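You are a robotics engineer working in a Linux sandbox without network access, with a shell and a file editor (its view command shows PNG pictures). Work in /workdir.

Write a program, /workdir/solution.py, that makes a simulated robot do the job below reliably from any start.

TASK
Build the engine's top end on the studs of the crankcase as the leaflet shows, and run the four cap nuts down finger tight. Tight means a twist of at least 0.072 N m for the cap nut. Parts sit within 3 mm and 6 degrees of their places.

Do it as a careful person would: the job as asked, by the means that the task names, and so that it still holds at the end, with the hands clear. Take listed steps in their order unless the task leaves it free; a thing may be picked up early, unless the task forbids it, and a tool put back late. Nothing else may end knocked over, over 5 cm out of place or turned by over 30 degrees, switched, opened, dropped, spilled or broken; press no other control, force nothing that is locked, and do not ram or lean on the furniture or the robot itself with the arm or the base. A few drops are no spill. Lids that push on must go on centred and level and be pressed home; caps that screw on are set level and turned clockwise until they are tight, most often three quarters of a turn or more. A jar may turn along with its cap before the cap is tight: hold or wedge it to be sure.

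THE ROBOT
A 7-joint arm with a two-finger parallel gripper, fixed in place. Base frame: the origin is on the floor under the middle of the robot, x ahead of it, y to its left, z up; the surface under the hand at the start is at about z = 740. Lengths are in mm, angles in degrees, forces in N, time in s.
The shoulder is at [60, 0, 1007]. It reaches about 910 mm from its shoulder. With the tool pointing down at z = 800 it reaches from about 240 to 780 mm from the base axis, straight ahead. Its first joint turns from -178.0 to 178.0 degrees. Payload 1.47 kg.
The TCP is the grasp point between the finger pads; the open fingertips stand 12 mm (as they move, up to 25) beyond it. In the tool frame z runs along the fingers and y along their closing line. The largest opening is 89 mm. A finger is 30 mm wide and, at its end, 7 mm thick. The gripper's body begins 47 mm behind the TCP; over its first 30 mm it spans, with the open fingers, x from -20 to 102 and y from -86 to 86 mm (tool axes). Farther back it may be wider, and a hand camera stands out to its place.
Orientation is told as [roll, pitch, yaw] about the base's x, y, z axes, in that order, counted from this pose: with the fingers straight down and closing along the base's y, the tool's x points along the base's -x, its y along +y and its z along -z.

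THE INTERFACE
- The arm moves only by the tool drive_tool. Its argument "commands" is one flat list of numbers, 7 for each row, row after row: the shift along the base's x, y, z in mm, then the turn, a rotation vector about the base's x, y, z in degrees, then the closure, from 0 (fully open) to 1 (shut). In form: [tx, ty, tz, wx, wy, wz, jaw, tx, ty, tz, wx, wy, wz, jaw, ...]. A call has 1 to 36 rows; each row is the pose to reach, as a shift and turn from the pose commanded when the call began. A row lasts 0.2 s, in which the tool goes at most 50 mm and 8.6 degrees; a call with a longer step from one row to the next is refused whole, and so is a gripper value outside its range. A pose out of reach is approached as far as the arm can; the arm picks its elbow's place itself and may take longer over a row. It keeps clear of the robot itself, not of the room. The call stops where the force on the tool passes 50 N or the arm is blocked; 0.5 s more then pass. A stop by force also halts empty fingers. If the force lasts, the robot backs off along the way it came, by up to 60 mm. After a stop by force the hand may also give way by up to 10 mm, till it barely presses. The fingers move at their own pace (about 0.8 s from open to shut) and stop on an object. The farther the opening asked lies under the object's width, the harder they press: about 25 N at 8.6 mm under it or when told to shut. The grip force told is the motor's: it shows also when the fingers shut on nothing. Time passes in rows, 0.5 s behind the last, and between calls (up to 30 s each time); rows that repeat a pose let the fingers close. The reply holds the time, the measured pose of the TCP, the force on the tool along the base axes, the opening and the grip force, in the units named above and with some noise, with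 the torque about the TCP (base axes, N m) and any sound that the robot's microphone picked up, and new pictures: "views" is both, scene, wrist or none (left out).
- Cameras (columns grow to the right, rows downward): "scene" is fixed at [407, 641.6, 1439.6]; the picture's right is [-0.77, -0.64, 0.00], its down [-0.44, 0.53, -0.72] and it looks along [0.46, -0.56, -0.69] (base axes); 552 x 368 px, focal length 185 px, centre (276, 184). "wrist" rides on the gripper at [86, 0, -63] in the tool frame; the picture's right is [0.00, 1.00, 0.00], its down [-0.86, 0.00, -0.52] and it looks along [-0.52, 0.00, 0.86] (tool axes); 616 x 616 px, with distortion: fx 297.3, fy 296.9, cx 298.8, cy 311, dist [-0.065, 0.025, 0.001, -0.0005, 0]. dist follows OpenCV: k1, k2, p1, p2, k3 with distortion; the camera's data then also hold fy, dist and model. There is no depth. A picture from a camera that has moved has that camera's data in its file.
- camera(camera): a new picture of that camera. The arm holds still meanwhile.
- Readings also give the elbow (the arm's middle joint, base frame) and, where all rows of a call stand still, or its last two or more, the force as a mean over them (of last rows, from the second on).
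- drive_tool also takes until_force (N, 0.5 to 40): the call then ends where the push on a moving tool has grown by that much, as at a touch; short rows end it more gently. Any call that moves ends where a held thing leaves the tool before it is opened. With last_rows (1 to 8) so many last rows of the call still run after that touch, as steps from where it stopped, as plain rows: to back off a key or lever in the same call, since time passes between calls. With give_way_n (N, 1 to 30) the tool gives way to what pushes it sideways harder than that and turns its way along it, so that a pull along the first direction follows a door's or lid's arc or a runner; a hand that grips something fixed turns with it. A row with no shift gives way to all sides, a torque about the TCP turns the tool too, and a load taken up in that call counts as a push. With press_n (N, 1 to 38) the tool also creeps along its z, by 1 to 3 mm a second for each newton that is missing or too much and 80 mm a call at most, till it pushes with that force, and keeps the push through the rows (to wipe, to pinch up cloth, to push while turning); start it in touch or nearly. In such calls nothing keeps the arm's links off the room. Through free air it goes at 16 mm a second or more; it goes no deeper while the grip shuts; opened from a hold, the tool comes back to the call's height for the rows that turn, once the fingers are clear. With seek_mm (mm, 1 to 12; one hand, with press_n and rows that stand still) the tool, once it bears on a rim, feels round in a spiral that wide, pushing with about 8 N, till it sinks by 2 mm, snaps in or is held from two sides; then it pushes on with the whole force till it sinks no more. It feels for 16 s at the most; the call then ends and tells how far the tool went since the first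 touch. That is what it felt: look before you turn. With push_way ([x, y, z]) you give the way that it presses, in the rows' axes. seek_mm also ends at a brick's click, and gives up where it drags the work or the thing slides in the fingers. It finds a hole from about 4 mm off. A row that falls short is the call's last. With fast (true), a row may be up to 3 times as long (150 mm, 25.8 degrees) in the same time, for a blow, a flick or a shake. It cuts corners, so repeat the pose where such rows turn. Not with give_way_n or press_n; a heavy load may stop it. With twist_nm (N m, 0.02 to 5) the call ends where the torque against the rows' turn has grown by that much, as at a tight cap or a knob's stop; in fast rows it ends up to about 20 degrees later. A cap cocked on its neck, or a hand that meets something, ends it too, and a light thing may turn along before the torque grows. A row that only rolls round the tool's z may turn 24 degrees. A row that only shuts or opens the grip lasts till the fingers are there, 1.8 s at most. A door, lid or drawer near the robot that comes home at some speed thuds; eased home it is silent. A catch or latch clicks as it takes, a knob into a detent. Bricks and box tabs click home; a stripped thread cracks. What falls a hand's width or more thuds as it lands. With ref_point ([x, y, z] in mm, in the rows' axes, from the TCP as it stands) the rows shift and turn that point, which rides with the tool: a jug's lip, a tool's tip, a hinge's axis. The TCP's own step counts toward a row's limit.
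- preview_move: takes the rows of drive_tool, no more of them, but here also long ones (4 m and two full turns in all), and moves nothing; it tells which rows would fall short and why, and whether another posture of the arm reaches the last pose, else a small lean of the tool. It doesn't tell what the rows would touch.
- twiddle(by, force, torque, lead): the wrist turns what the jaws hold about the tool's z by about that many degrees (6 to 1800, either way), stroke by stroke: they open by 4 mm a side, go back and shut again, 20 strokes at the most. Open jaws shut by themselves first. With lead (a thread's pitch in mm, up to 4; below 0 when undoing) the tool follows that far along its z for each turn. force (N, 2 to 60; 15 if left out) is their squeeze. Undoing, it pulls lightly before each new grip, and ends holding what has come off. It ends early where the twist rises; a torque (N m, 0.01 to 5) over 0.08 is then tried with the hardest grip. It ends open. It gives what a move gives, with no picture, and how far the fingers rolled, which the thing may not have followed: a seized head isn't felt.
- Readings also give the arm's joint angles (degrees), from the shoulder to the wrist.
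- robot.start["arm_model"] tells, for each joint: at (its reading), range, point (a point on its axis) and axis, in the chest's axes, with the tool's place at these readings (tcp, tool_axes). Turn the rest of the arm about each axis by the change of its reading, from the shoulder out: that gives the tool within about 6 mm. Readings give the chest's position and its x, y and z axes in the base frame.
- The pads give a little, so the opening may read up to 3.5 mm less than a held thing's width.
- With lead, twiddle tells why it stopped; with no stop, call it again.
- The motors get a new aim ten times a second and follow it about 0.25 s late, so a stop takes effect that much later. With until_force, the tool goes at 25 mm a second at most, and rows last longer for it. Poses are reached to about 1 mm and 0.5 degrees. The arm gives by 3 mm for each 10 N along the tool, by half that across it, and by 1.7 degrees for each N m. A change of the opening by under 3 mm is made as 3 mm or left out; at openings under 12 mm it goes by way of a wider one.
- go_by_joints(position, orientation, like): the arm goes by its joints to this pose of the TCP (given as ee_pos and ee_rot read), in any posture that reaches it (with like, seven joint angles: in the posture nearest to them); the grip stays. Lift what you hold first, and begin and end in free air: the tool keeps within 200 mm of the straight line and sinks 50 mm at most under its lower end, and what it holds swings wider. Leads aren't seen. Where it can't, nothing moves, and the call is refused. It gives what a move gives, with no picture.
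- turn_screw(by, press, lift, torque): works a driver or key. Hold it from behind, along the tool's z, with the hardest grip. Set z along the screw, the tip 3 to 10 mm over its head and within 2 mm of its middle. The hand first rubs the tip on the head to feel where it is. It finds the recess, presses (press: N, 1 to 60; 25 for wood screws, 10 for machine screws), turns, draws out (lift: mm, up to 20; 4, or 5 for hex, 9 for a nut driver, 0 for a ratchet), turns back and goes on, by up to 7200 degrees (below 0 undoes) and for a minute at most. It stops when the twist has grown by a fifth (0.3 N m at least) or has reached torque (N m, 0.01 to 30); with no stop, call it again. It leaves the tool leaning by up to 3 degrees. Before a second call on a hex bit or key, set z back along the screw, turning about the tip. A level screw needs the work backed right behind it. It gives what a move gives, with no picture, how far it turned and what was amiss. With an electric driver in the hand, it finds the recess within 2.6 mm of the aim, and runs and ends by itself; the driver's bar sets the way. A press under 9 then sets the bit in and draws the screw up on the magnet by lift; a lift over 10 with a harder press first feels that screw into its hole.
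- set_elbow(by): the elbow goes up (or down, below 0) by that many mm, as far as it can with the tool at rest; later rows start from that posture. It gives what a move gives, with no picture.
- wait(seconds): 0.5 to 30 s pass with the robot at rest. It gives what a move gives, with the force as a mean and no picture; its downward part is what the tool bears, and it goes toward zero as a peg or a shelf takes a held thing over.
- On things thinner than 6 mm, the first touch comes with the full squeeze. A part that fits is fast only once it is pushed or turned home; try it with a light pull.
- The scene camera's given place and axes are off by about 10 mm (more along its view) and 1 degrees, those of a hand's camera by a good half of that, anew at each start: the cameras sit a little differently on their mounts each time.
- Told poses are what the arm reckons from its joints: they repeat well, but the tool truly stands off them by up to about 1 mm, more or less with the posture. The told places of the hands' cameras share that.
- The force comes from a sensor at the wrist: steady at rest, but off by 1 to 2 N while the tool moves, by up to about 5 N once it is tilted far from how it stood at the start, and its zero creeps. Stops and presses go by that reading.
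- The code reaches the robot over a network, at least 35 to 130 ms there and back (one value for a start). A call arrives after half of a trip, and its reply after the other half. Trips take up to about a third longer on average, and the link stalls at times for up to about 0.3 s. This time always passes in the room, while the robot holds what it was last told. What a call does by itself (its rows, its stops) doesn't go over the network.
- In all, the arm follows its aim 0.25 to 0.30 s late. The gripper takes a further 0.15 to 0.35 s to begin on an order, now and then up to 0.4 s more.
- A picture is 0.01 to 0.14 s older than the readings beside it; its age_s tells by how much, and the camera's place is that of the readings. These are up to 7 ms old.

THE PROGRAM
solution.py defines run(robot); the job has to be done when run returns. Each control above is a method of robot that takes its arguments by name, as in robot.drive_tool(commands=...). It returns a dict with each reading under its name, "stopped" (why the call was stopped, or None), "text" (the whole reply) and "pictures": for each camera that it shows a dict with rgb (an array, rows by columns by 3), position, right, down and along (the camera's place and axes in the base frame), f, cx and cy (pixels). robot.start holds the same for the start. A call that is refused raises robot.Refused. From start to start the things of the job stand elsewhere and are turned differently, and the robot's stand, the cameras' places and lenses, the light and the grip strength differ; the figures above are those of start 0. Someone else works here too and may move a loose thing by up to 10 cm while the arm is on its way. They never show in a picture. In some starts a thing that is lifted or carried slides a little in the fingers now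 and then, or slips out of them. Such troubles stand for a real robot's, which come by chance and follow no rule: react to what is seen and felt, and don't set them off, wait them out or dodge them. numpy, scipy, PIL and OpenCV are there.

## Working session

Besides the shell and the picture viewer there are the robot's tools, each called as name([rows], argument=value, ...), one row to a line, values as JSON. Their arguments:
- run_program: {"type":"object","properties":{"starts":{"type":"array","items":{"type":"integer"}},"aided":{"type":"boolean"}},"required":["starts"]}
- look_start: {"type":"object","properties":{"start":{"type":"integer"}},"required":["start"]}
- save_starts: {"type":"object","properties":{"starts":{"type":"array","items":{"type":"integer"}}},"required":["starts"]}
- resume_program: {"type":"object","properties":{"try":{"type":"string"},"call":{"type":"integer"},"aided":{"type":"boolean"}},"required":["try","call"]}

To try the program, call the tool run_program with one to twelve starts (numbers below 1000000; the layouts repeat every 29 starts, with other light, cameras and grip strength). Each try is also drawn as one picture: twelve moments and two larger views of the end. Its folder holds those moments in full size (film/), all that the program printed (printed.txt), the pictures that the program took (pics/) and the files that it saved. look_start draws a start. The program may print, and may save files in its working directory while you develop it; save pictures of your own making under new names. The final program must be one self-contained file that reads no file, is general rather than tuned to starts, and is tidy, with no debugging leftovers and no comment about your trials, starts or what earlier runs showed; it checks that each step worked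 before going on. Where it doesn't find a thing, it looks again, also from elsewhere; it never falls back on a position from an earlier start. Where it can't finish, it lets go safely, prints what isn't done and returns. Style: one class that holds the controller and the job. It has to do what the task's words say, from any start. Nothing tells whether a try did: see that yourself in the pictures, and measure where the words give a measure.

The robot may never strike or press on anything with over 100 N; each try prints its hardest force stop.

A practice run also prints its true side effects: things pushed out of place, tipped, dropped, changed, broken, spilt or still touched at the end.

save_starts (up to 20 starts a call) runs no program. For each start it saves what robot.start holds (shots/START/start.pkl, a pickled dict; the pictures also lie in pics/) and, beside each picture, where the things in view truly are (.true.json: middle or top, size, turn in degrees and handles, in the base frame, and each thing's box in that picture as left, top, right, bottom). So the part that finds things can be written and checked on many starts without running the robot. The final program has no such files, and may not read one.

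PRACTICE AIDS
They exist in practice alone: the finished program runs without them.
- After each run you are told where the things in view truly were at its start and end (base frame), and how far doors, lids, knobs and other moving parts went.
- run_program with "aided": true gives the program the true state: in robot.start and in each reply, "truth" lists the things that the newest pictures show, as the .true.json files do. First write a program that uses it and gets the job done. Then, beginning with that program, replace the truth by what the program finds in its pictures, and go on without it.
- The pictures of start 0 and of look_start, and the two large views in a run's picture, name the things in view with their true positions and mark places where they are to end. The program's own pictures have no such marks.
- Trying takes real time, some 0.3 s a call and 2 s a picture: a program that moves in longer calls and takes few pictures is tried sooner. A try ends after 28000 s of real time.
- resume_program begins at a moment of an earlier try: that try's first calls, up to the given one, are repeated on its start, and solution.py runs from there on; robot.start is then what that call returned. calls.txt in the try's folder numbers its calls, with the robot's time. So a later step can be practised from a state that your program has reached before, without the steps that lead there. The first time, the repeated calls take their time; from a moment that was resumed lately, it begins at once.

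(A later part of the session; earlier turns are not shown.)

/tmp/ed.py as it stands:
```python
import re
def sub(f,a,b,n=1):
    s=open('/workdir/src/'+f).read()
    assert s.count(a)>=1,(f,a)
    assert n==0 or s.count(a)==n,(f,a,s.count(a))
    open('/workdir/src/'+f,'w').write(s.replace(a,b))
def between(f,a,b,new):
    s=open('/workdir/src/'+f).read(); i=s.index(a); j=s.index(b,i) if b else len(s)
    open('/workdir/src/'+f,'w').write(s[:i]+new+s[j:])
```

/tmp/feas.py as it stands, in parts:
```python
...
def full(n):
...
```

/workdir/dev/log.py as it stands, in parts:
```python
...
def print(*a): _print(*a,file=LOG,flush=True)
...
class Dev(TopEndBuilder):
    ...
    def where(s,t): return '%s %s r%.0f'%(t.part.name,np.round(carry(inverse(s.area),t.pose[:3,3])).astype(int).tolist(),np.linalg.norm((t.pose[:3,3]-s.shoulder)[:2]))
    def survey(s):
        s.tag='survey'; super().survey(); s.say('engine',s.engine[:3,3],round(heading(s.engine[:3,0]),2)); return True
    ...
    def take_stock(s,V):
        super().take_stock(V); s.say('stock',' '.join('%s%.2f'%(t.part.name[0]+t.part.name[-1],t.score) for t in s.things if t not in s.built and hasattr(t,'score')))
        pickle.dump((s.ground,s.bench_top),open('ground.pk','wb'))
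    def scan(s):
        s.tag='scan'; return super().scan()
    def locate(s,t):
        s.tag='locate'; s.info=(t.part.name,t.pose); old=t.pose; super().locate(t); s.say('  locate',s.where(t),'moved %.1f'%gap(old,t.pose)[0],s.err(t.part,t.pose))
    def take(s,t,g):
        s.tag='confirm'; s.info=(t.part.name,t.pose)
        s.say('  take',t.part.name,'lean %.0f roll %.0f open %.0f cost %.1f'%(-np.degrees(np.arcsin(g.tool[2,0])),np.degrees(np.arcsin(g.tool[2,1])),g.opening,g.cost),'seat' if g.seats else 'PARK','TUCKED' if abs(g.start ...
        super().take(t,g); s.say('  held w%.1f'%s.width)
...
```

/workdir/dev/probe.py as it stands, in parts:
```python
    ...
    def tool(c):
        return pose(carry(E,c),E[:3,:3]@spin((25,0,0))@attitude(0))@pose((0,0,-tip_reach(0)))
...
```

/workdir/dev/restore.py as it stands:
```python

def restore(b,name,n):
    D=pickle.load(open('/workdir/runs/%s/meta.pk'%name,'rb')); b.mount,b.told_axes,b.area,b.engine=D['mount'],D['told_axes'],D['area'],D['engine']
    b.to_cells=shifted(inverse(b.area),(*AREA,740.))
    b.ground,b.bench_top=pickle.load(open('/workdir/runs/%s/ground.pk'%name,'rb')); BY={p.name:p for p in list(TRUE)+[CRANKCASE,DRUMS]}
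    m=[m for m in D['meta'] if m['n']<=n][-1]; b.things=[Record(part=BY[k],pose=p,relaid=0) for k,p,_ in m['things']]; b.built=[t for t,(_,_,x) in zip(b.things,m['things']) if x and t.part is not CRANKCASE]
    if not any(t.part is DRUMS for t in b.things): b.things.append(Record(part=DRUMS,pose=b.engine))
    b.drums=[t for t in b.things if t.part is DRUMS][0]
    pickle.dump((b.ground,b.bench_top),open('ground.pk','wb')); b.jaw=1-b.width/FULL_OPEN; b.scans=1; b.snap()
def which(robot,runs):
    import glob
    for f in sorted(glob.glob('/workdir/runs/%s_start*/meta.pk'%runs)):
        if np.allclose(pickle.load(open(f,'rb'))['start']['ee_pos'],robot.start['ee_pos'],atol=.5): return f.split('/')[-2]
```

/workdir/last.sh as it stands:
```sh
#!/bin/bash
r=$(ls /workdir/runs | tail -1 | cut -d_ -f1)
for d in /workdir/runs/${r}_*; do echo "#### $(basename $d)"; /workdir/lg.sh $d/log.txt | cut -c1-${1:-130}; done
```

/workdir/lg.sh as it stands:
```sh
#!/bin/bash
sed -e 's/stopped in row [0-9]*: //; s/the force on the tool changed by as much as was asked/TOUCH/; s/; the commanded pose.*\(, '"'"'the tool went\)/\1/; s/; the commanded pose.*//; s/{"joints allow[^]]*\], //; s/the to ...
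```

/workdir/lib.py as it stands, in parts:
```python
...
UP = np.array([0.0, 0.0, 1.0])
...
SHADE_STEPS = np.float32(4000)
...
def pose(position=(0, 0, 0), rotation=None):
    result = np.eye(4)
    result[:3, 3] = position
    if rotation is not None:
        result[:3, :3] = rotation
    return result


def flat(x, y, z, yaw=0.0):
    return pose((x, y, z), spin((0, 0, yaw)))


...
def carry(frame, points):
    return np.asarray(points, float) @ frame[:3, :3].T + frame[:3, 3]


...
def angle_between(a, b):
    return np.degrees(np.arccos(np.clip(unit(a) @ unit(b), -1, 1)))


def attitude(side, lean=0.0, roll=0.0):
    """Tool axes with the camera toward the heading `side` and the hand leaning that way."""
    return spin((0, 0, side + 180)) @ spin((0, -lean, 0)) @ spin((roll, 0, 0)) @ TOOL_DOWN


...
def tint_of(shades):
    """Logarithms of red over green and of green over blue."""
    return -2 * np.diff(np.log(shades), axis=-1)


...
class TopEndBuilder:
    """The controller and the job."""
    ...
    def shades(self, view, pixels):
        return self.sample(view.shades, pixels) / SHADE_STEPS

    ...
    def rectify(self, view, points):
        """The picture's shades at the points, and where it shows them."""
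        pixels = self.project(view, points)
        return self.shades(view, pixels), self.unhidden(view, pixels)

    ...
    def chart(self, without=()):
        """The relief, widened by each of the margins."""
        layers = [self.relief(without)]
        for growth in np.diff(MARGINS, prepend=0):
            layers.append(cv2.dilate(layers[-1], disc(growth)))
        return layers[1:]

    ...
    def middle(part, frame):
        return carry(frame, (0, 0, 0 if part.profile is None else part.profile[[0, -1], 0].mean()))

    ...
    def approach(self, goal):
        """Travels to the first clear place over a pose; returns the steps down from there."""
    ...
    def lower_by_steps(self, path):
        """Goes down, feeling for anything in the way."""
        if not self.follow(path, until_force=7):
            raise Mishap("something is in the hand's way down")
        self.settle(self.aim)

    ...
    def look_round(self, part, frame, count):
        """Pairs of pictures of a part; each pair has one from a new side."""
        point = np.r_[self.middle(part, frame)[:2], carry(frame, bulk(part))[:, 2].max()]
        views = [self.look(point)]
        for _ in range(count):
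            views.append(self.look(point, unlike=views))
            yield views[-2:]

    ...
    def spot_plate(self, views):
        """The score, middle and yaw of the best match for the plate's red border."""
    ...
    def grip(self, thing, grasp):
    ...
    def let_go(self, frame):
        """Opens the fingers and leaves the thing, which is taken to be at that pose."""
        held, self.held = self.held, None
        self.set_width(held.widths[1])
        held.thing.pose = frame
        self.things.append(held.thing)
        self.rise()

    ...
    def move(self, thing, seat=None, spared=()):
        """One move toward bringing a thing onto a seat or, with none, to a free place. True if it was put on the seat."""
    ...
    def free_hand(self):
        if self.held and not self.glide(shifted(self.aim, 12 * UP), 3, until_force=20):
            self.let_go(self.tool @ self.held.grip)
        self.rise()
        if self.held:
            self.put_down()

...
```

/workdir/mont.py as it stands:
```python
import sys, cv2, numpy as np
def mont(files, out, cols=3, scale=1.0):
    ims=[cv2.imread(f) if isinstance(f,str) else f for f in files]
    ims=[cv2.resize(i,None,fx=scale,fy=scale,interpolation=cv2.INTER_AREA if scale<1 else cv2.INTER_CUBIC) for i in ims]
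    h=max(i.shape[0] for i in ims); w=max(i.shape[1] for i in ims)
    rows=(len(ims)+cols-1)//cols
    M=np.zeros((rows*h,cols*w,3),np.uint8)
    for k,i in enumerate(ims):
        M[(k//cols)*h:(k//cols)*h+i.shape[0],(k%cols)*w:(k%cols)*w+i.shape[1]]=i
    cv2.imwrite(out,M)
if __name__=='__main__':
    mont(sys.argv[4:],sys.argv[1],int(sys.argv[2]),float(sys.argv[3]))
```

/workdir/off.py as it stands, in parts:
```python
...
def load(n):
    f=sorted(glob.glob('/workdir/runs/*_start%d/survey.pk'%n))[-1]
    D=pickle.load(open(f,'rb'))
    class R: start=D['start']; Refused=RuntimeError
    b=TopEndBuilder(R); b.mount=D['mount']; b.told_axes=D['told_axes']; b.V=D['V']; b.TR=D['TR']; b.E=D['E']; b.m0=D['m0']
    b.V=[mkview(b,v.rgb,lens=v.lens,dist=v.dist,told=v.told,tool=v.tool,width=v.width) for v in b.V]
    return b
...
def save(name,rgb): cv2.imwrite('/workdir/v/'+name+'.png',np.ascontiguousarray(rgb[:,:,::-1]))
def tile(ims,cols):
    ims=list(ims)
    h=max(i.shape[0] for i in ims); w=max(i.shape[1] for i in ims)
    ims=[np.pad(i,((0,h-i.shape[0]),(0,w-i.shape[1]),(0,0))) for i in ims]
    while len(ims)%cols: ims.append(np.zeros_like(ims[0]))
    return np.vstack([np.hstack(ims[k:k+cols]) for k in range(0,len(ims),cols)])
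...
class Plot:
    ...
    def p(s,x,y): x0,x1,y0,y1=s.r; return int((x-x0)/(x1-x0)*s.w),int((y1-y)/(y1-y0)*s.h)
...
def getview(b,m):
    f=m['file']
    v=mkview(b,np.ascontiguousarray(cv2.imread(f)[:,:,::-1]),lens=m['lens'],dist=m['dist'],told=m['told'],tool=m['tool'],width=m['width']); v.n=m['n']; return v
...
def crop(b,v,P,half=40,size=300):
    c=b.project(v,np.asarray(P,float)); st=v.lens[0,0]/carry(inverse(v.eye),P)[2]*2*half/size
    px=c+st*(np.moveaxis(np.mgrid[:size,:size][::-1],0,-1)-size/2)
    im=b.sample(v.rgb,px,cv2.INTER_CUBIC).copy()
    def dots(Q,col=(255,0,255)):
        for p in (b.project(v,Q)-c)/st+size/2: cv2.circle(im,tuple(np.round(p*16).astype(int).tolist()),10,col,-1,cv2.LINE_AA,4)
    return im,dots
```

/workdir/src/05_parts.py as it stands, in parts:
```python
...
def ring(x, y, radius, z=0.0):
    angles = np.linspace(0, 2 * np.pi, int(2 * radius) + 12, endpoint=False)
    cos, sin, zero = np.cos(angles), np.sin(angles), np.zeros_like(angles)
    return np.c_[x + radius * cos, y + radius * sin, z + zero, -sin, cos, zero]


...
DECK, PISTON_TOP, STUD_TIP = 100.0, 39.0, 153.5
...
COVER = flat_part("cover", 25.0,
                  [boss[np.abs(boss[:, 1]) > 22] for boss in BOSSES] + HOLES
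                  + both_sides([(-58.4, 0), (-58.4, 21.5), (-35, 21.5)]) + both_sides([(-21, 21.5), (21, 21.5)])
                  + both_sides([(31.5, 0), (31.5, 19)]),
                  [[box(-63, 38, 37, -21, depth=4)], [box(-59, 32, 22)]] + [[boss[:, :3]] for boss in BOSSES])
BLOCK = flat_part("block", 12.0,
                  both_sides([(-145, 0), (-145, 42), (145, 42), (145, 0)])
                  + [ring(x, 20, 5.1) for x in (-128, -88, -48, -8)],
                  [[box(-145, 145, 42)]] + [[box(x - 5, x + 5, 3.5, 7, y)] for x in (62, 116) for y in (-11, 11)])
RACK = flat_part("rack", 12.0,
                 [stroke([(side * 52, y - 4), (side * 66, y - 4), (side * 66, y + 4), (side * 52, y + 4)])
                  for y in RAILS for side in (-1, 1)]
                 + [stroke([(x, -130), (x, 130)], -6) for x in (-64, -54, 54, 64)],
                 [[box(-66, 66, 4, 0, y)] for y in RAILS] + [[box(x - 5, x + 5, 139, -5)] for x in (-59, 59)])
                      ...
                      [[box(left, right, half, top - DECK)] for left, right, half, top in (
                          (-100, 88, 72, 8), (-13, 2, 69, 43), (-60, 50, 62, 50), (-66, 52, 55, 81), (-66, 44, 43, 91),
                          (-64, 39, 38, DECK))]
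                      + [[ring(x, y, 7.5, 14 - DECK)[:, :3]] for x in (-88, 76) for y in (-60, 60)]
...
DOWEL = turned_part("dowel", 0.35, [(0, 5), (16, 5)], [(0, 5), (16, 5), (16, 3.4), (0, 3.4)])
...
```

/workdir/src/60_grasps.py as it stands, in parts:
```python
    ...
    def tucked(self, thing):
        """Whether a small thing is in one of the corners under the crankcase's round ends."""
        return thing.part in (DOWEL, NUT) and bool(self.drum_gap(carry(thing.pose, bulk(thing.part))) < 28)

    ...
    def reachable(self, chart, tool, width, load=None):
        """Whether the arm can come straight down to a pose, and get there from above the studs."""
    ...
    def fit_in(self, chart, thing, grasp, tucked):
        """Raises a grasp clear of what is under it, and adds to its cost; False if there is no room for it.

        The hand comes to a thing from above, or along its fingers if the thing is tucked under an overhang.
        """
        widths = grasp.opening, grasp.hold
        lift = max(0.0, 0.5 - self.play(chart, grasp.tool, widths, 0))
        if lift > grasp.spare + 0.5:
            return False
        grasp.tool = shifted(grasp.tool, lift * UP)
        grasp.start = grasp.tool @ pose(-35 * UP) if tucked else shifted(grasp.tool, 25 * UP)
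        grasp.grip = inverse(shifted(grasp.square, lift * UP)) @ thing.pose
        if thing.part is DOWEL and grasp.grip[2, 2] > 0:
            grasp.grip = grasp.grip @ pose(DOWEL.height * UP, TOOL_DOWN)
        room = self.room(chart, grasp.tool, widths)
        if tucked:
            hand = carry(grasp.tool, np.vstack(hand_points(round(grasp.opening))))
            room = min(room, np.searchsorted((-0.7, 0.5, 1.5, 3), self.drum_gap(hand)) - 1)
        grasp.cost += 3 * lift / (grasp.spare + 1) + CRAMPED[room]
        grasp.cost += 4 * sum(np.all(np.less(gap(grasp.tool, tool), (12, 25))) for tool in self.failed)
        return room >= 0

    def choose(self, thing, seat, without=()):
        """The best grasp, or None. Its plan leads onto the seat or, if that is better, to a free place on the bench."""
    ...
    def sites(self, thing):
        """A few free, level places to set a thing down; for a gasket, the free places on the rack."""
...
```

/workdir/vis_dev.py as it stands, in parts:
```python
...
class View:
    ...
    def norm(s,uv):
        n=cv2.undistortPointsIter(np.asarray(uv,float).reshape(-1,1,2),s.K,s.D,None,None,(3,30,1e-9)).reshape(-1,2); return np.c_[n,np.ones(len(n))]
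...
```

```bash
cd /workdir; cat > /tmp/e.py <<'EOF'
import sys; sys.path.insert(0,'/tmp')
from ed import *
sub('05_parts.py','''(-60, 50, 62, 50), (-66, 52, 55, 81), (-66, 44, 43, 91),
                          (-64, 39, 38, DECK))]''','''(-60, 50, 62, 50), (-66, 44, 43, 91), (-64, 39, 38, DECK))]
                      + [[np.vstack([ring(x, y, 10, 81 - DECK)[:, :3] for x in (-56, 42) for y in (-45, 45)])]]''')
sub('60_grasps.py','(-0.7, 0.5, 1.5, 3)','(-1.2, 0.5, 1.5, 3)')
EOF
python3 /tmp/e.py; cat > dev/x.py <<'EOF'
def run(robot):
    cv2.setNumThreads(1); b=Dev(robot)
    try:
        b.survey(); e=b.engine[:3,3]
        if abs(e[0]-622.4)<3 and abs(e[1]-57)<3:
            t=[t for t in b.things if t.part is COVER][0]; b.move(t); b.locate(t)
        if abs(e[0]-657.7)<3 and abs(e[1]-92)<3:
            t=[t for t in b.things if t.part is DOWEL and b.tucked(t)][0]; b.move(t); b.locate(t)
    except Exception: print(traceback.format_exc())
    try:
        b.free_hand()
        rack=[t for t in b.things if t.part is RACK][0]; block=[t for t in b.things if t.part is BLOCK][0]
        for k,t in enumerate([t for t in b.things if t.part is DOWEL]):
          try:
            b.locate(t); g=b.choose(t,None); b.take(t,g); h=b.held
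            P=[b.sites(t)[0][:3,3],carry(block.pose,(20,-10,0)),carry(rack.pose,(10,56,0)),b.sites(t)[-1][:3,3]][k]
            opts=[(abs(angle_between(attitude(side,lean)@h.grip[:3,2],UP)-80)+abs(lean)/3,pose(P+35*UP,attitude(side,lean))@pose(-h.grip[:3,3])) for side in range(0,360,45) for lean in (0,20,40,55,-20,-40,-55)]
            T=next(T for _,T in sorted(opts,key=first) if b.reachable(b.chart(),T,20))
            b.lower_by_steps(b.approach(T)); print('tilt',angle_between((b.tool@h.grip)[:3,2],UP)); b.let_go(pose(P)); b.things.remove(t)
          except Exception: print(traceback.format_exc()[-200:]); b.free_hand()
        b.take_stock(b.scan()); b.scan()
        TR={}
        for m in b.meta[-16:]:
            for t in m['truth']:
                if 'hollow' in t['name']: TR[tuple(np.round(np.array(t['centre'])/6))]=t
        for t in TR.values():
            print(t['centre'],t['tilt'],[b.where(x)+' %.2f'%x.score for x in b.things if x.part is DOWEL and np.linalg.norm(b.middle(DOWEL,x.pose)-t['centre'])<10])
            b.tag='close'; b.info=t
            if t['centre'][2]>700:
                for _ in b.look_round(DOWEL,pose(np.array(t['centre'])-8*UP),2): pass
    except Exception: print(traceback.format_exc())
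EOF
./mk.sh log.py restore.py x.py
```

```text
(no output)
```

run_program(starts=[47,41,31,36], aided=true)

```text
start 47: the program ran to its end; ended at 556 s after 252 calls; force stops 0; side effects: none; picture: runs/037_start47/film.png
truly, at the start (base frame, mm): new cylinder barrel middle [771.0, -242.0, 778.0], turned -47.0 degrees; new cylinder head middle [840.0, -68.0, 766.0], turned -2.0 degrees; finned cam cover middle [767.0, 188.0, 752.0], turned -27.0 degrees; base gasket middle [360.0, 151.0, 753.0], turned -46.0 degrees; fire ring gasket middle [440.0, 229.0, 753.0], turned -46.0 degrees; cover gasket middle [521.0, 307.0, 753.0], turned -46.0 degrees; hollow dowel middle [555.0, -103.0, 748.0], turned -179.0 degrees; hollow dowel middle [506.0, -43.0, 748.0], turned -100.0 degrees; hollow dowel middle [720.0, -172.0, 748.0], turned -128.0 degrees; new camshaft middle [654.0, -37.0, 755.0], turned -48.0 degrees; cap nut middle [545.0, 197.0, 748.0], turned 130.0 degrees; cap nut middle [437.0, 162.0, 748.0], turned -77.0 degrees; cap nut middle [418.0, 274.0, 762.0], turned 168.0 degrees; cap nut middle [665.0, -155.0, 748.0], turned -118.0 degrees; dowel block middle [546.0, -9.0, 749.0], turned -45.0 degrees
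truly, at the end (base frame, mm): new cylinder barrel middle [840.0, -206.0, 778.0], turned -50.0 degrees; new cylinder head middle [840.0, -68.0, 766.0], turned -2.0 degrees; finned cam cover middle [767.0, 188.0, 752.0], turned -27.0 degrees; base gasket middle [360.0, 151.0, 753.0], turned -46.0 degrees; fire ring gasket middle [440.0, 229.0, 753.0], turned -46.0 degrees; cover gasket middle [521.0, 307.0, 753.0], turned -46.0 degrees; hollow dowel middle [603.0, -83.0, 757.0], turned -134.0 degrees; hollow dowel middle [475.0, 25.0, 757.0], turned 14.0 degrees; new camshaft middle [654.0, -37.0, 755.0], turned -48.0 degrees; cap nut middle [418.0, 274.0, 762.0], turned 168.0 degrees; cap nut middle [665.0, -155.0, 748.0], turned -118.0 degrees; dowel block middle [546.0, -9.0, 749.0], turned -45.0 degrees; gasket rest middle [441.0, 229.0, 746.0], turned -46.0 degrees; spark plug box middle [877.0, -290.0, 750.0], turned 39.0 degrees; piston ring box middle [958.0, -209.0, 748.0], turned -41.0 degrees
truly, parts that move: brown mailer left inner wall turns from 90 (shut) to 0 (open) degrees: 0 at the start, 0 to 0 on the way, 0 at the end; brown mailer left wall top turns from 90 (shut) to 0 (open) degrees: 0 at the start, 0 to 0 on the way, 0 at the end; brown mailer left outer wall turns from 90 (shut) to 0 (open) degrees: -0 at the start, -0 to -0 on the way, -0 at the end

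start 41: the program ran to its end; ended at 32 s after 15 calls; force stops 0; side effects: none; picture: runs/037_start41/film.png
truly, at the start (base frame, mm): new cylinder barrel middle [734.0, -267.0, 778.0], turned 53.0 degrees; new cylinder head middle [796.0, -115.0, 766.0], turned 94.0 degrees; finned cam cover middle [855.0, 58.0, 752.0], turned 132.0 degrees; base gasket middle [362.0, 146.0, 753.0], turned -44.0 degrees; fire ring gasket middle [441.0, 226.0, 753.0], turned -44.0 degrees; cover gasket middle [519.0, 306.0, 753.0], turned -44.0 degrees; hollow dowel middle [617.0, -54.0, 748.0], turned -128.0 degrees; hollow dowel middle [294.0, 89.0, 748.0], turned 140.0 degrees; hollow dowel middle [492.0, 128.0, 748.0], turned 102.0 degrees; new camshaft middle [645.0, -177.0, 755.0], turned -47.0 degrees; cap nut middle [494.0, 318.0, 746.0], turned -163.0 degrees; cap nut middle [679.0, 165.0, 748.0], turned 63.0 degrees; cap nut middle [559.0, -179.0, 748.0], turned -27.0 degrees; cap nut middle [614.0, -112.0, 760.0], turned -107.0 degrees
truly, at the end (base frame, mm): new cylinder barrel middle [734.0, -267.0, 778.0], turned 53.0 degrees; new cylinder head middle [796.0, -115.0, 766.0], turned 94.0 degrees; finned cam cover middle [855.0, 58.0, 752.0], turned 132.0 degrees; base gasket middle [362.0, 146.0, 753.0], turned -44.0 degrees; fire ring gasket middle [441.0, 226.0, 753.0], turned -44.0 degrees; cover gasket middle [519.0, 306.0, 753.0], turned -44.0 degrees; hollow dowel middle [294.0, 89.0, 748.0], turned 140.0 degrees; hollow dowel middle [492.0, 128.0, 748.0], turned 102.0 degrees; new camshaft middle [645.0, -177.0, 755.0], turned -47.0 degrees; cap nut middle [679.0, 165.0, 748.0], turned 63.0 degrees

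start 31: the program ran to its end; ended at 600 s after 270 calls; force stops 0; side effects: none; picture: runs/037_start31/film.png
truly, at the start (base frame, mm): new cylinder barrel middle [289.0, 184.0, 778.0], turned 27.0 degrees; new cylinder head middle [427.0, 292.0, 766.0], turned 31.0 degrees; finned cam cover middle [456.0, 451.0, 752.0], turned -33.0 degrees; base gasket middle [-4.0, 555.0, 753.0], turned -41.0 degrees; fire ring gasket middle [70.0, 640.0, 753.0], turned -41.0 degrees; cover gasket middle [143.0, 724.0, 753.0], turned -41.0 degrees; hollow dowel middle [365.0, 614.0, 748.0], turned -75.0 degrees; hollow dowel middle [233.0, 381.0, 748.0], turned -118.0 degrees; hollow dowel middle [321.0, 586.0, 748.0], turned -18.0 degrees; hollow dowel middle [397.0, 504.0, 748.0], turned -58.0 degrees; new camshaft middle [354.0, 385.0, 755.0], turned -142.0 degrees; cap nut middle [119.0, 795.0, 748.0], turned -162.0 degrees; cap nut middle [153.0, 542.0, 748.0], turned -63.0 degrees; cap nut middle [380.0, 148.0, 748.0], turned 67.0 degrees
truly, at the end (base frame, mm): new cylinder barrel middle [289.0, 184.0, 778.0], turned 27.0 degrees; new cylinder head middle [427.0, 292.0, 766.0], turned 31.0 degrees; finned cam cover middle [456.0, 451.0, 752.0], turned -33.0 degrees; base gasket middle [-4.0, 555.0, 753.0], turned -41.0 degrees; fire ring gasket middle [70.0, 640.0, 753.0], turned -41.0 degrees; cover gasket middle [143.0, 724.0, 753.0], turned -41.0 degrees; hollow dowel middle [561.0, 316.0, 745.0], turned 1.0 degrees; hollow dowel middle [184.0, 335.0, 760.0], turned 53.0 degrees; new camshaft middle [354.0, 385.0, 755.0], turned -142.0 degrees; cap nut middle [119.0, 795.0, 748.0], turned -162.0 degrees; cap nut middle [380.0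, 148.0, 748.0], turned 67.0 degrees; chain link box middle [636.0, 247.0, 748.0], turned -51.0 degrees; piston ring box middle [569.0, 180.0, 748.0], turned -41.0 degrees; top end leaflet middle [682.0, 523.0, 873.0], turned -49.0 degrees; spark plug box middle [488.0, 99.0, 750.0], turned 39.0 degrees; brown mailer left inner wall middle [588.0, 52.0, 741.0], turned to 0.0 degrees (shut 90.0, open 0.0)
truly, parts that move: brown mailer left inner wall turns from 90 (shut) to 0 (open) degrees: 0 at the start, 0 to 0 on the way, 0 at the end; brown mailer left lid wing turns from 90 (shut) to 0 (open) degrees: 0 at the start, 0 to 0 on the way, 0 at the end; brown mailer left wall top turns from 90 (shut) to 0 (open) degrees: 0 at the start, 0 to 0 on the way, 0 at the end

start 36: the program ran to its end; ended at 573 s after 270 calls; force stops 0; side effects: none; picture: runs/037_start36/film.png
truly, at the start (base frame, mm): new cylinder barrel middle [403.0, -205.0, 778.0], turned 65.0 degrees; new cylinder head middle [581.0, -143.0, 766.0], turned -157.0 degrees; finned cam cover middle [591.0, -7.0, 752.0], turned 93.0 degrees; base gasket middle [323.0, 351.0, 753.0], turned -90.0 degrees; fire ring gasket middle [435.0, 351.0, 753.0], turned -90.0 degrees; cover gasket middle [547.0, 351.0, 753.0], turned -90.0 degrees; hollow dowel middle [403.0, 251.0, 748.0], turned 136.0 degrees; hollow dowel middle [634.0, 335.0, 748.0], turned -144.0 degrees; hollow dowel middle [360.0, 245.0, 748.0], turned -19.0 degrees; hollow dowel middle [606.0, 67.0, 748.0], turned 31.0 degrees; new camshaft middle [396.0, -116.0, 755.0], turned -142.0 degrees; cap nut middle [552.0, 355.0, 748.0], turned 163.0 degrees; cap nut middle [585.0, 218.0, 748.0], turned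 -33.0 degrees; cap nut middle [404.0, 305.0, 762.0], turned -81.0 degrees; cap nut middle [592.0, 167.0, 748.0], turned 48.0 degrees; dowel block middle [318.0, 69.0, 749.0], turned -87.0 degrees
truly, at the end (base frame, mm): new cylinder barrel middle [403.0, -205.0, 778.0], turned 65.0 degrees; new cylinder head middle [581.0, -143.0, 766.0], turned -157.0 degrees; finned cam cover middle [591.0, -7.0, 752.0], turned 93.0 degrees; base gasket middle [323.0, 351.0, 753.0], turned -90.0 degrees; fire ring gasket middle [434.0, 351.0, 753.0], turned -90.0 degrees; cover gasket middle [548.0, 351.0, 753.0], turned -90.0 degrees; hollow dowel middle [628.0, 267.0, 748.0], turned 35.0 degrees; hollow dowel middle [376.0, 173.0, 748.0], turned -18.0 degrees; hollow dowel middle [309.0, 47.0, 757.0], turned 47.0 degrees; new camshaft middle [396.0, -116.0, 755.0], turned -142.0 degrees; cap nut middle [552.0, 355.0, 748.0], turned 163.0 degrees; cap nut middle [404.0, 305.0, 762.0], turned -80.0 degrees; dowel block middle [318.0, 69.0, 749.0], turned -87.0 degrees; gasket rest middle [435.0, 350.0, 746.0], turned -90.0 degrees
truly, parts that move: brown mailer left inner wall turns from 90 (shut) to 0 (open) degrees: 0 at the start, 0 to 0 on the way, 0 at the end
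```

```bash
cd /workdir; ./last.sh | grep -v -E "confirm|locate dowel|held w|take dowel.*PARK $"
```

```text
#### 037_start31
  98 cal 4400
  98 stock bk0.99 rk0.81 bl0.94 hd0.99 cr0.95 bt0.91 ft0.93 ct0.95 ct0.60 ct0.87 ct0.85 ct0.81 ct0.76 dl0.75 dl0.72 dl0.66 dl0.65
  98 engine [268.  481.3 840. ] -44.96
tilt 74.88449032131442
tilt 55.1751312164116
      #141 drive z860.2 F[0.0, 0.2, 0.4] w9.4 the arm was blocked (arm near the robot's body)
)
    ~~~~~~~~~~~~~~~~^^^^^^^^^^^^^^^
  File "solution.py", line 1112, in lower_by_steps
    raise Mishap("something is in the hand's way down")
<run_path>.Mishap: something is in the hand's way down

      #148 drive z788.6 F[-0.4, -0.2, 1.9] w10.1 TOUCH
 331   parked dowel [-108, -160, 13] r454
tilt 55.56175871106596
 450 stock bk0.98 rk0.74 bl1.00 hd0.96 cr0.94 bt0.89 ft0.90 ct0.95 ct0.59 ct0.87 ct0.87 ct0.82 ct0.79 dl0.63 dl0.39 dl0.40 dl0.37
[78.0, 469.0, 757.0] 90 []
[80.0, 454.0, 760.0] 0 ['dowel [-110, -160, 12] r455 0.63']
[184.0, 335.0, 760.0] 124 []
[561.0, 316.0, 745.0] 90 ['dowel [309, 110, 5] r595 0.39']
#### 037_start36
  96 cal 4080
  96 stock bk0.99 rk0.74 bl0.71 hd0.97 cr0.94 bt0.89 ft0.84 ct0.92 ct0.45 ct0.89 ct0.88 ct0.83 ct0.83 dl0.73 dl0.67 dl0.63 dl0.53
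  96 engine [479.9 100.3 840. ] -89.98
 grip
    ~~~~~~~~~~~~^^^^^^^
    raise Mishap(f"the {thing.part.name} has been moved")
<run_path>.Mishap: the dowel has been moved

tilt 67.69306634048527
tilt 54.81326745492519
      #157 drive z803.6 F[0.0, 2.9, -1.6] w9.9 TOUCH
)
    ~~~~~~~~~~~~~~~~^^^^^^^^^^^^^^^
  File "solution.py", line 1112, in lower_by_steps
    raise Mishap("something is in the hand's way down")
<run_path>.Mishap: something is in the hand's way down

 340   parked dowel [-156, 156, 0] r628
 393 stock bk0.94 rk0.83 bl0.66 hd0.93 cr0.85 bt0.89 ft0.83 ct0.85 ct0.57 ct0.87 ct0.86 ct0.83 ct0.81 dl0.74 dl0.65 dl0.42 dl0.38
[503.0, 345.0, 745.0] 90 ['dowel [-240, 42, 5] r567 0.38']
[628.0, 267.0, 748.0] 0 ['dowel [-156, 156, 0] r628 0.65']
[309.0, 47.0, 757.0] 90 ['dowel [52, -168, 18] r258 0.42']
[376.0, 173.0, 748.0] 0 ['dowel [-76, -101, 0] r360 0.74']
#### 037_start41
Traceback (most recent call last):
  File "solution.py", line 2068, in run
    b.survey(); e=b.engine[:3,3]
    ~~~~~~~~^^
  File "solution.py", line 1996, in survey
    s.tag='survey'; super().survey(); s.say('engine',s.engine[:3,3],round(heading(s.engine[:3,0]),2)); return True
                    ~~~~~~~~~~~~~~^^
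  File "solution.py", line 1194, in survey
    self.find_stand()
    ~~~~~~~~~~~~~~~^^
  File "solution.py", line 1163, in find_stand
    raise Mishap("the crankcase is not in sight")
<run_path>.Mishap: the crankcase is not in sight

Traceback (most recent call last):
  File "solution.py", line 2075, in run
    b.free_hand()
    ~~~~~~~~~~~^^
  File "solution.py", line 1894, in free_hand
    self.rise()
    ~~~~~~~~~^^
  File "solution.py", line 1092, in rise
    skyline, path = self.skyline(), []
                    ~~~~~~~~~~~~^^
  File "solution.py", line 1054, in skyline
    return [np.maximum(layer, self.bench + TALLEST) for layer in self.chart()]
                                                                 ~~~~~~~~~~^^
  File "solution.py", line 747, in chart
    layers = [self.relief(without)]
              ~~~~~~~~~~~^^^^^^^^^
  File "solution.py", line 704, in relief
    heights = self.ground.copy()
              ^^^^^^^^^^^^^^^^
AttributeError: 'NoneType' object has no attribute 'copy'

#### 037_start47
  91 cal 2576
  91 stock bk0.99 rk0.77 bl0.96 hd0.98 cr0.97 bt0.92 ft0.86 ct0.95 ct0.64 ct0.89 ct0.84 ct0.85 ct0.77 dl0.74 dl0.74 dl0.70 dl0.66
  91 engine [657.4  91.6 840. ] -45.06
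 130   take dowel lean 12 roll 0 open 14 cost 16.0 PARK TUCKED
      #56 drive z790.1 F[0.8, 3.3, -1.1] w14.5 TOUCH
Traceback (most recent call last):
  File "solution.py", line 2072, in run
    t=[t for t in b.things if t.part is DOWEL and b.tucked(t)][0]; b.move(t); b.locate(t)
                                                                   ~~~~~~^^^
  File "solution.py", line 1835, in move
    self.take(thing, grasp)
    ~~~~~~~~~^^^^^^^^^^^^^^
  File "solution.py", line 2009, in take
  File "solution.py", line 1659, in take
    self.grip(thing, grasp)
    ~~~~~~~~~^^^^^^^^^^^^^^
  File "solution.py", line 1649, in grip
    raise Mishap(f"something is in the fingers' way to the {name}")
<run_path>.Mishap: something is in the fingers' way to the dowel

tilt 55.95151395485095
      #116 drive z857.0 F[1.9, 0.9, -0.1] w0.0 the held thing left the tool
follow
    self.check_hold()
    ~~~~~~~~~~~~~~~^^
  File "solution.py", line 475, in check_hold
    raise Mishap(f"the {name} has left the fingers")
<run_path>.Mishap: the dowel has left the fingers

tilt 66.21295089852754
 320   take dowel lean -12 roll -8 open 17 cost 18.8 PARK TUCKED
 grip
    ~~~~~~~~~~~~^^^^^^^
    raise Mishap(f"the {thing.part.name} has been moved")
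<run_path>.Mishap: the dowel has been moved

 399 stock bk0.95 rk0.79 bl0.94 hd0.94 cr0.97 bt0.89 ft0.87 ct0.95 ct0.61 ct0.84 ct0.77 ct0.75 ct0.73 dl0.69 dl0.40
[639.0, 177.0, 756.0] 0 ['dowel [-72, 48, 8] r605 0.69']
[485.0, 297.0, 745.0] 90 []
[475.0, 25.0, 757.0] 90 []
[603.0, -83.0, 757.0] 90 []
```

```bash
cd /workdir; cat > /tmp/a.py <<'EOF'
from off import *
d='/workdir/runs/037_start41'
D=pickle.load(open(d+'/meta.pk','rb'))
class R: start=D['start']; Refused=RuntimeError
b=TopEndBuilder(R); b.mount,b.told_axes=D['mount'],D['told_axes']; b.M=D['meta']
for m,f in zip(b.M,sorted(glob.glob(d+'/pics/*_wrist.png'),key=lambda f:int(f.split('/')[-1].split('_')[0]))[1:]): m['file']=f
V=[getview(b,m) for m in b.M]
for k in (4,6,8): print(b.spot_plate(V[:k]))
P=carry(flat(622.4,57.2,748,-45),[(-90,-50,0),(70,-45,0),(-90,50,0),(70,45,0),(0,130,-8)])
for v in V:
    s,seen=b.rectify(v,P); print(tint_of(s)[seen].round(2).tolist())
save('a',tile([cv2.resize(v.rgb,(308,308)) for v in V],4))
EOF
python3 /tmp/a.py
```

```text
(np.float32(40.990337), array([616.1,  63.7, 748. ]), 135)
(np.float32(42.48996), array([616.1,  63.7, 748. ]), 135)
(np.float32(42.48996), array([616.1,  63.7, 748. ]), 135)
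[[0.9900000095367432, 0.33000001311302185], [1.2899999618530273, 0.4699999988079071], [1.1299999952316284, 0.4000000059604645], [0.25999999046325684, 0.20000000298023224], [0.07999999821186066, 0.3700000047683716]]
[[1.309999942779541, 0.44999998807907104], [0.3799999952316284, 0.20999999344348907], [0.25, 0.2199999988079071], [1.2799999713897705, 0.49000000953674316]]
[[1.2400000095367432, 0.41999998688697815], [1.2200000286102295, 0.41999998688697815], [0.27000001072883606, 0.27000001072883606], [0.27000001072883606, 0.25], [0.05999999865889549, 0.3700000047683716]]
[[1.190000057220459, 0.3799999952316284], [0.23999999463558197, 0.20999999344348907], [1.0800000429153442, 0.4099999964237213], [0.23999999463558197, 0.27000001072883606], [0.03999999910593033, 0.36000001430511475]]
[[0.03999999910593033, 0.3799999952316284]]
[]
[]
[]
```

View /workdir/v/a.png

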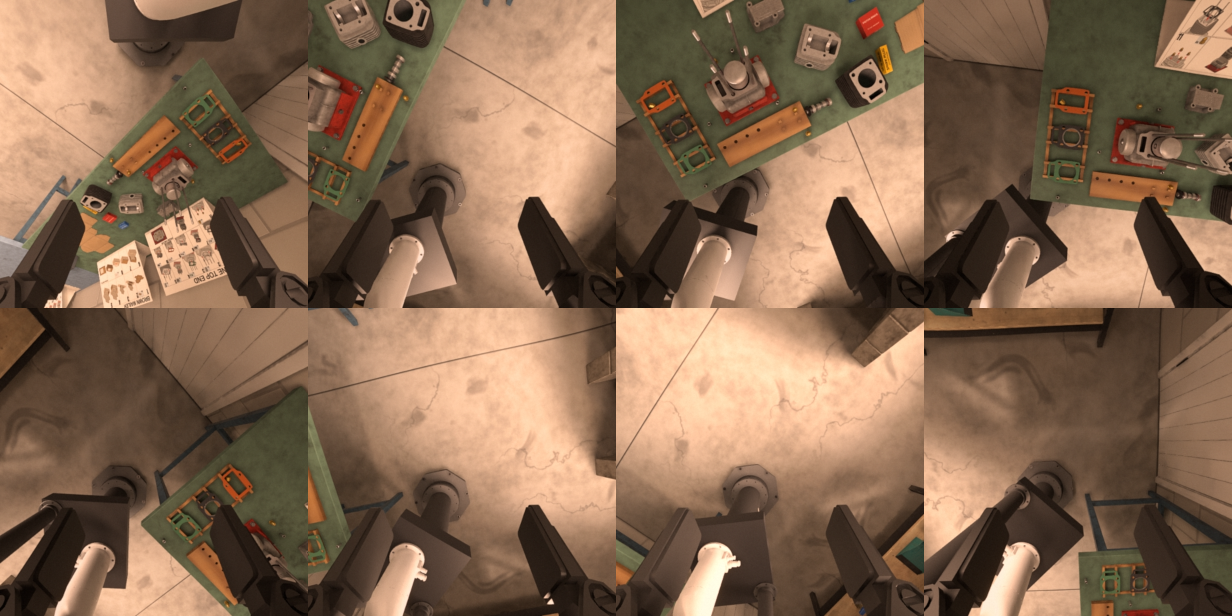

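save_starts(starts=[29,30,31,32,33,34,35,36,37,38,39,40,41,42,43,44,45,46,47,48])

```text
shots/29: start.pkl, pics/000_scene.true.json, pics/000_wrist.true.json
shots/30: start.pkl, pics/000_scene.true.json, pics/000_wrist.true.json
shots/31: start.pkl, pics/000_scene.true.json, pics/000_wrist.true.json
shots/32: start.pkl, pics/000_scene.true.json, pics/000_wrist.true.json
shots/33: start.pkl, pics/000_scene.true.json, pics/000_wrist.true.json
shots/34: start.pkl, pics/000_scene.true.json, pics/000_wrist.true.json
shots/35: start.pkl, pics/000_scene.true.json, pics/000_wrist.true.json
shots/36: start.pkl, pics/000_scene.true.json, pics/000_wrist.true.json
shots/37: start.pkl, pics/000_scene.true.json, pics/000_wrist.true.json
shots/38: start.pkl, pics/000_scene.true.json, pics/000_wrist.true.json
shots/39: start.pkl, pics/000_scene.true.json, pics/000_wrist.true.json
shots/40: start.pkl, pics/000_scene.true.json, pics/000_wrist.true.json
shots/41: start.pkl, pics/000_scene.true.json, pics/000_wrist.true.json
shots/42: start.pkl, pics/000_scene.true.json, pics/000_wrist.true.json
shots/43: start.pkl, pics/000_scene.true.json, pics/000_wrist.true.json
shots/44: start.pkl, pics/000_scene.true.json, pics/000_wrist.true.json
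shots/45: start.pkl, pics/000_scene.true.json, pics/000_wrist.true.json
shots/46: start.pkl, pics/000_scene.true.json, pics/000_wrist.true.json
shots/47: start.pkl, pics/000_scene.true.json, pics/000_wrist.true.json
shots/48: start.pkl, pics/000_scene.true.json, pics/000_wrist.true.json
```

save_starts(starts=[2900,2901,2902,2903,2904,2905,2906,2907,2908,2909,2910,2911,2912,2913,2914,2915,2916,2917,2918,2919])

```text
shots/2900: start.pkl, pics/000_scene.true.json, pics/000_wrist.true.json
shots/2901: start.pkl, pics/000_scene.true.json, pics/000_wrist.true.json
shots/2902: start.pkl, pics/000_scene.true.json, pics/000_wrist.true.json
shots/2903: start.pkl, pics/000_scene.true.json, pics/000_wrist.true.json
shots/2904: start.pkl, pics/000_scene.true.json, pics/000_wrist.true.json
shots/2905: start.pkl, pics/000_scene.true.json, pics/000_wrist.true.json
shots/2906: start.pkl, pics/000_scene.true.json, pics/000_wrist.true.json
shots/2907: start.pkl, pics/000_scene.true.json, pics/000_wrist.true.json
shots/2908: start.pkl, pics/000_scene.true.json, pics/000_wrist.true.json
shots/2909: start.pkl, pics/000_scene.true.json, pics/000_wrist.true.json
shots/2910: start.pkl, pics/000_scene.true.json, pics/000_wrist.true.json
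shots/2911: start.pkl, pics/000_scene.true.json, pics/000_wrist.true.json
shots/2912: start.pkl, pics/000_scene.true.json, pics/000_wrist.true.json
shots/2913: start.pkl, pics/000_scene.true.json, pics/000_wrist.true.json
shots/2914: start.pkl, pics/000_scene.true.json, pics/000_wrist.true.json
shots/2915: start.pkl, pics/000_scene.true.json, pics/000_wrist.true.json
shots/2916: start.pkl, pics/000_scene.true.json, pics/000_wrist.true.json
shots/2917: start.pkl, pics/000_scene.true.json, pics/000_wrist.true.json
shots/2918: start.pkl, pics/000_scene.true.json, pics/000_wrist.true.json
shots/2919: start.pkl, pics/000_scene.true.json, pics/000_wrist.true.json
```

save_starts(starts=[580000,580001,580002,580003,580004,580005,580006,580007,580008,580009,580010,580011,580012,580013,580014,580015,580016,580017,580018,580019])

```text
shots/580000: start.pkl, pics/000_scene.true.json, pics/000_wrist.true.json
shots/580001: start.pkl, pics/000_scene.true.json, pics/000_wrist.true.json
shots/580002: start.pkl, pics/000_scene.true.json, pics/000_wrist.true.json
shots/580003: start.pkl, pics/000_scene.true.json, pics/000_wrist.true.json
shots/580004: start.pkl, pics/000_scene.true.json, pics/000_wrist.true.json
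shots/580005: start.pkl, pics/000_scene.true.json, pics/000_wrist.true.json
shots/580006: start.pkl, pics/000_scene.true.json, pics/000_wrist.true.json
shots/580007: start.pkl, pics/000_scene.true.json, pics/000_wrist.true.json
shots/580008: start.pkl, pics/000_scene.true.json, pics/000_wrist.true.json
shots/580009: start.pkl, pics/000_scene.true.json, pics/000_wrist.true.json
shots/580010: start.pkl, pics/000_scene.true.json, pics/000_wrist.true.json
shots/580011: start.pkl, pics/000_scene.true.json, pics/000_wrist.true.json
shots/580012: start.pkl, pics/000_scene.true.json, pics/000_wrist.true.json
shots/580013: start.pkl, pics/000_scene.true.json, pics/000_wrist.true.json
shots/580014: start.pkl, pics/000_scene.true.json, pics/000_wrist.true.json
shots/580015: start.pkl, pics/000_scene.true.json, pics/000_wrist.true.json
shots/580016: start.pkl, pics/000_scene.true.json, pics/000_wrist.true.json
shots/580017: start.pkl, pics/000_scene.true.json, pics/000_wrist.true.json
shots/580018: start.pkl, pics/000_scene.true.json, pics/000_wrist.true.json
shots/580019: start.pkl, pics/000_scene.true.json, pics/000_wrist.true.json
```

```bash
cd /workdir; ls shots | sort -n | tr '\n' ' ' | cut -c1-200; cat > /tmp/cast.py <<'EOF'
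from off import *
import os
ims=[];rows=[]
for n in sorted(map(int,os.listdir('shots'))):
    S=pickle.load(open('shots/%d/start.pkl'%n,'rb')); p=S['pictures']['wrist']; rgb=np.ascontiguousarray(p['rgb'])
    sh=cv2.GaussianBlur(np.sqrt(np.float32(rgb)+4),(0,0),.7); T=tint_of(sh)
    fing=np.r_[rgb[470:520,105:135].reshape(-1,3),rgb[470:520,480:500].reshape(-1,3)].astype(float)
    f=np.median(fing,0); ft=-np.diff(np.log(f+4))
    g=T[...,0]-.5*T[...,1]
    # bench mode
    sel=(T[...,1]-T[...,0]>.2)&(T[...,1]>0)&(T[...,1]<.6)
    bt=np.median(T[sel],0) if sel.sum()>3000 else np.full(2,np.nan)
    gr=rgb[...,1].astype(np.float32); noise=np.median(np.abs(gr-cv2.blur(gr,(3,3)))[sel]) if sel.sum()>3000 else 0
    rows.append((n,*ft,f[1],*bt,np.median(gr[sel]) if sel.sum()>3000 else 0,noise))
    if n>=29: ims.append(cv2.putText(cv2.resize(rgb,(128,128),interpolation=cv2.INTER_AREA),str(n),(2,12),0,.45,(255,0,255)))
R=np.array(rows); np.save('/tmp/cast.npy',R)
print('cols: finger a b G, bench a b G noise'); print(np.nanpercentile(R[:,1:],[0,5,25,50,75,95,100],0))
print('0-19',np.nanpercentile(R[R[:,0]<29,1:],[0,100],0))
print('bench-finger',np.nanpercentile(R[:,4:6]-R[:,1:3],[0,5,50,95,100],0).T)
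for k in (1,2,3,6,7): o=np.argsort(np.nan_to_num(R[:,k])); print(k,R[o[:4],0].astype(int),R[o[-4:],0].astype(int))
save('a',tile(ims,10))
EOF
python3 /tmp/cast.py
```

```text
0 1 2 3 4 5 6 7 8 9 10 11 12 13 14 15 16 17 18 19 29 30 31 32 33 34 35 36 37 38 39 40 41 42 43 44 45 46 47 48 2900 2901 2902 2903 2904 2905 2906 2907 2908 2909 2910 2911 2912 2913 2914 2915 2916 2917 
cols: finger a b G, bench a b G noise
[[ -0.02  -0.02  19.    -0.22   0.16  76.     0.44]
 [  0.02   0.03  25.95  -0.2    0.17  79.     0.55]
 [  0.07   0.07  30.75  -0.17   0.19  89.75   0.67]
 [  0.1    0.1   38.    -0.14   0.22  96.5    0.78]
 [  0.12   0.14  42.    -0.12   0.25 102.     1.11]
 [  0.17   0.17  51.05  -0.09   0.28 115.05   1.44]
 [  0.28   0.25  62.     0.03   0.35 131.     1.56]]
0-19 [[  0.03   0.02  26.    -0.18   0.17  82.     0.44]
 [  0.17   0.22  46.    -0.07   0.29 119.     1.44]]
bench-finger [[-0.28 -0.26 -0.23 -0.2  -0.19]
 [ 0.06  0.08  0.12  0.17  0.19]]
1 [2917   36 2914   31] [    33 580016      9     41]
2 [2917   36    6   45] [580007     34      2     41]
3 [  2915 580011     48     29] [580001 580014 580008 580004]
6 [  29 2915   41 2910] [  2919 580004     13 580012]
7 [ 4  9 11 39] [    13   2906 580013 580018]
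```

View /workdir/v/a.png

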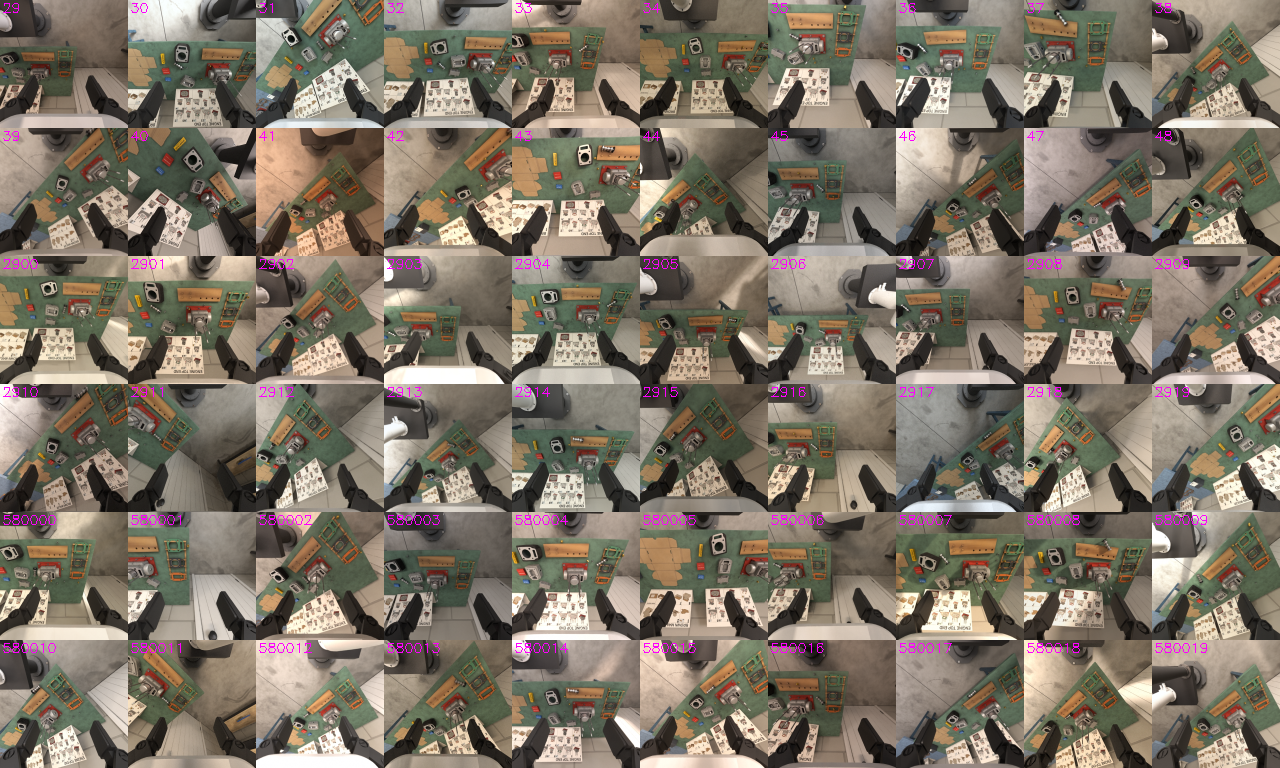

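```bash
cd /workdir; grep -A3 -E "locate dowel" runs/037_start36/log.txt | head -5 | cut -c1-140;  grep -B2 -E "confirm 0.[0-3]" runs/037_start47/log.txt | cut -c1-140; sed -n '/^5[3-7] drive/p' runs/037_start47/moves.txt | cut -c1-170; cat > /tmp/a.py <<'EOF'
from off import *
ims=[]
for name in ('037_start36','037_start47','037_start31'):
    b=run(name); R=[]
    for m in b.M[::3]:
        v=getview(b,m); s=v.shades[::4,::4]/SHADE_STEPS; T=tint_of(s); sel=(T[...,1]-T[...,0]>.22)&(T[...,1]<.6)&(T[...,0]<.1)
        if sel.sum()>1500: R.append(np.r_[np.median(T[sel],0),np.median(s[sel][:,1])**2])
    print(name,np.percentile(R,[0,10,50,90,100],0).T.round(2).tolist())
b=run('037_start36')
m=[m for m in b.M if m['tag']=='confirm'][0]; v=getview(b,m); ims+=[cv2.resize(getview(b,b.M[9]).rgb,(400,400)),cv2.resize(v.rgb,(400,400))]
im,d=crop(b,v,b.middle(DOWEL,m['info'][1]),25,400); d(carry(m['info'][1],DOWEL.lines[::2,:3])); ims.append(im)
b=run('037_start47')
for m in [m for m in b.M if m['tag']=='confirm' and m['info'][1][2,3]>745][:2]:
    v=getview(b,m); im,d=crop(b,v,b.middle(DOWEL,m['info'][1]),35,400); d(carry(m['info'][1],DOWEL.lines[::2,:3])); ims.append(im)
save('a',tile(ims,3))
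EOF
python3 /tmp/a.py
```

```text
 136   locate dowel [-148, -112, 0] r387 moved 0.4 true-est [-0.1 -0.3  0.1] tilt 0/1
 136   take dowel lean -0 roll 0 open 23 cost 7.0 PARK 
 146   confirm 0.00 [ 0.6  0.2 -0.1] true-est [-6.1 42.7  0.1] tilt 0/1
 grip
--
 320   locate dowel [-72, 48, 8] r605 moved 0.4 true-est [0.  0.4 0.1] tilt 0/2
 320   take dowel lean -12 roll -8 open 17 cost 18.8 PARK TUCKED
 342   confirm 0.00 [-0.6 -0.1 -0. ] true-est [0.  0.4 0.1] tilt 0/2
53 drive_tool 3 {'until_force': 7} t 142.6 [640.3, 200.1, 816.0] [0.1, -12.0, -95.2] F [0.4, 0.7, 0.0] w 14.5 0.1 q [27.7, 41.6, -7.0, 82.4, -6.8, 61.9, -59.0]
54 drive_tool 1 {} t 143.5 [640.4, 200.2, 816.2] [0.1, -12.0, -95.2] F [0.45, 0.66, 0.18] w 14.5 0.1 q [27.8, 41.6, -7.0, 82.4, -6.8, 61.8, -59.0]
55 drive_tool 1 {'views': 'wrist'} t 144.4 [640.4, 200.2, 816.2] [0.1, -12.0, -95.2] F [0.45, 0.67, 0.18] w 14.5 0.0 q [27.8, 41.6, -7.0, 82.4, -6.8, 61.8, -59.0]
56 drive_tool 7 {'until_force': 6} t 146.5 [639.1, 198.0, 790.1] [-0.1, -11.8, -94.8] F [0.8, 3.3, -1.1] w 14.5 0.2 q [27.2, 43.3, -6.6, 84.0, -6.9, 58.5, -59.0]
57 drive_tool 4 {} t 148.1 [638.5, 198.1, 814.3] [-0.2, -11.5, -94.7] F [0.3, 4.6, -2.4] w 13.9 0.1 q [27.0, 41.1, -6.3, 83.5, -6.9, 61.2, -59.7]
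037_start36 [[-0.2, -0.2, -0.18, -0.17, -0.17], [0.14, 0.15, 0.17, 0.18, 0.18], [93.09, 94.43, 111.25, 121.2, 123.52]]
037_start47 [[-0.13, -0.12, -0.12, -0.11, -0.11], [0.14, 0.15, 0.16, 0.16, 0.16], [67.56, 75.6, 95.3, 103.41, 108.88]]
037_start31 [[-0.23, -0.22, -0.21, -0.2, -0.19], [0.14, 0.15, 0.18, 0.18, 0.19], [90.11, 98.29, 109.35, 118.12, 123.34]]
```

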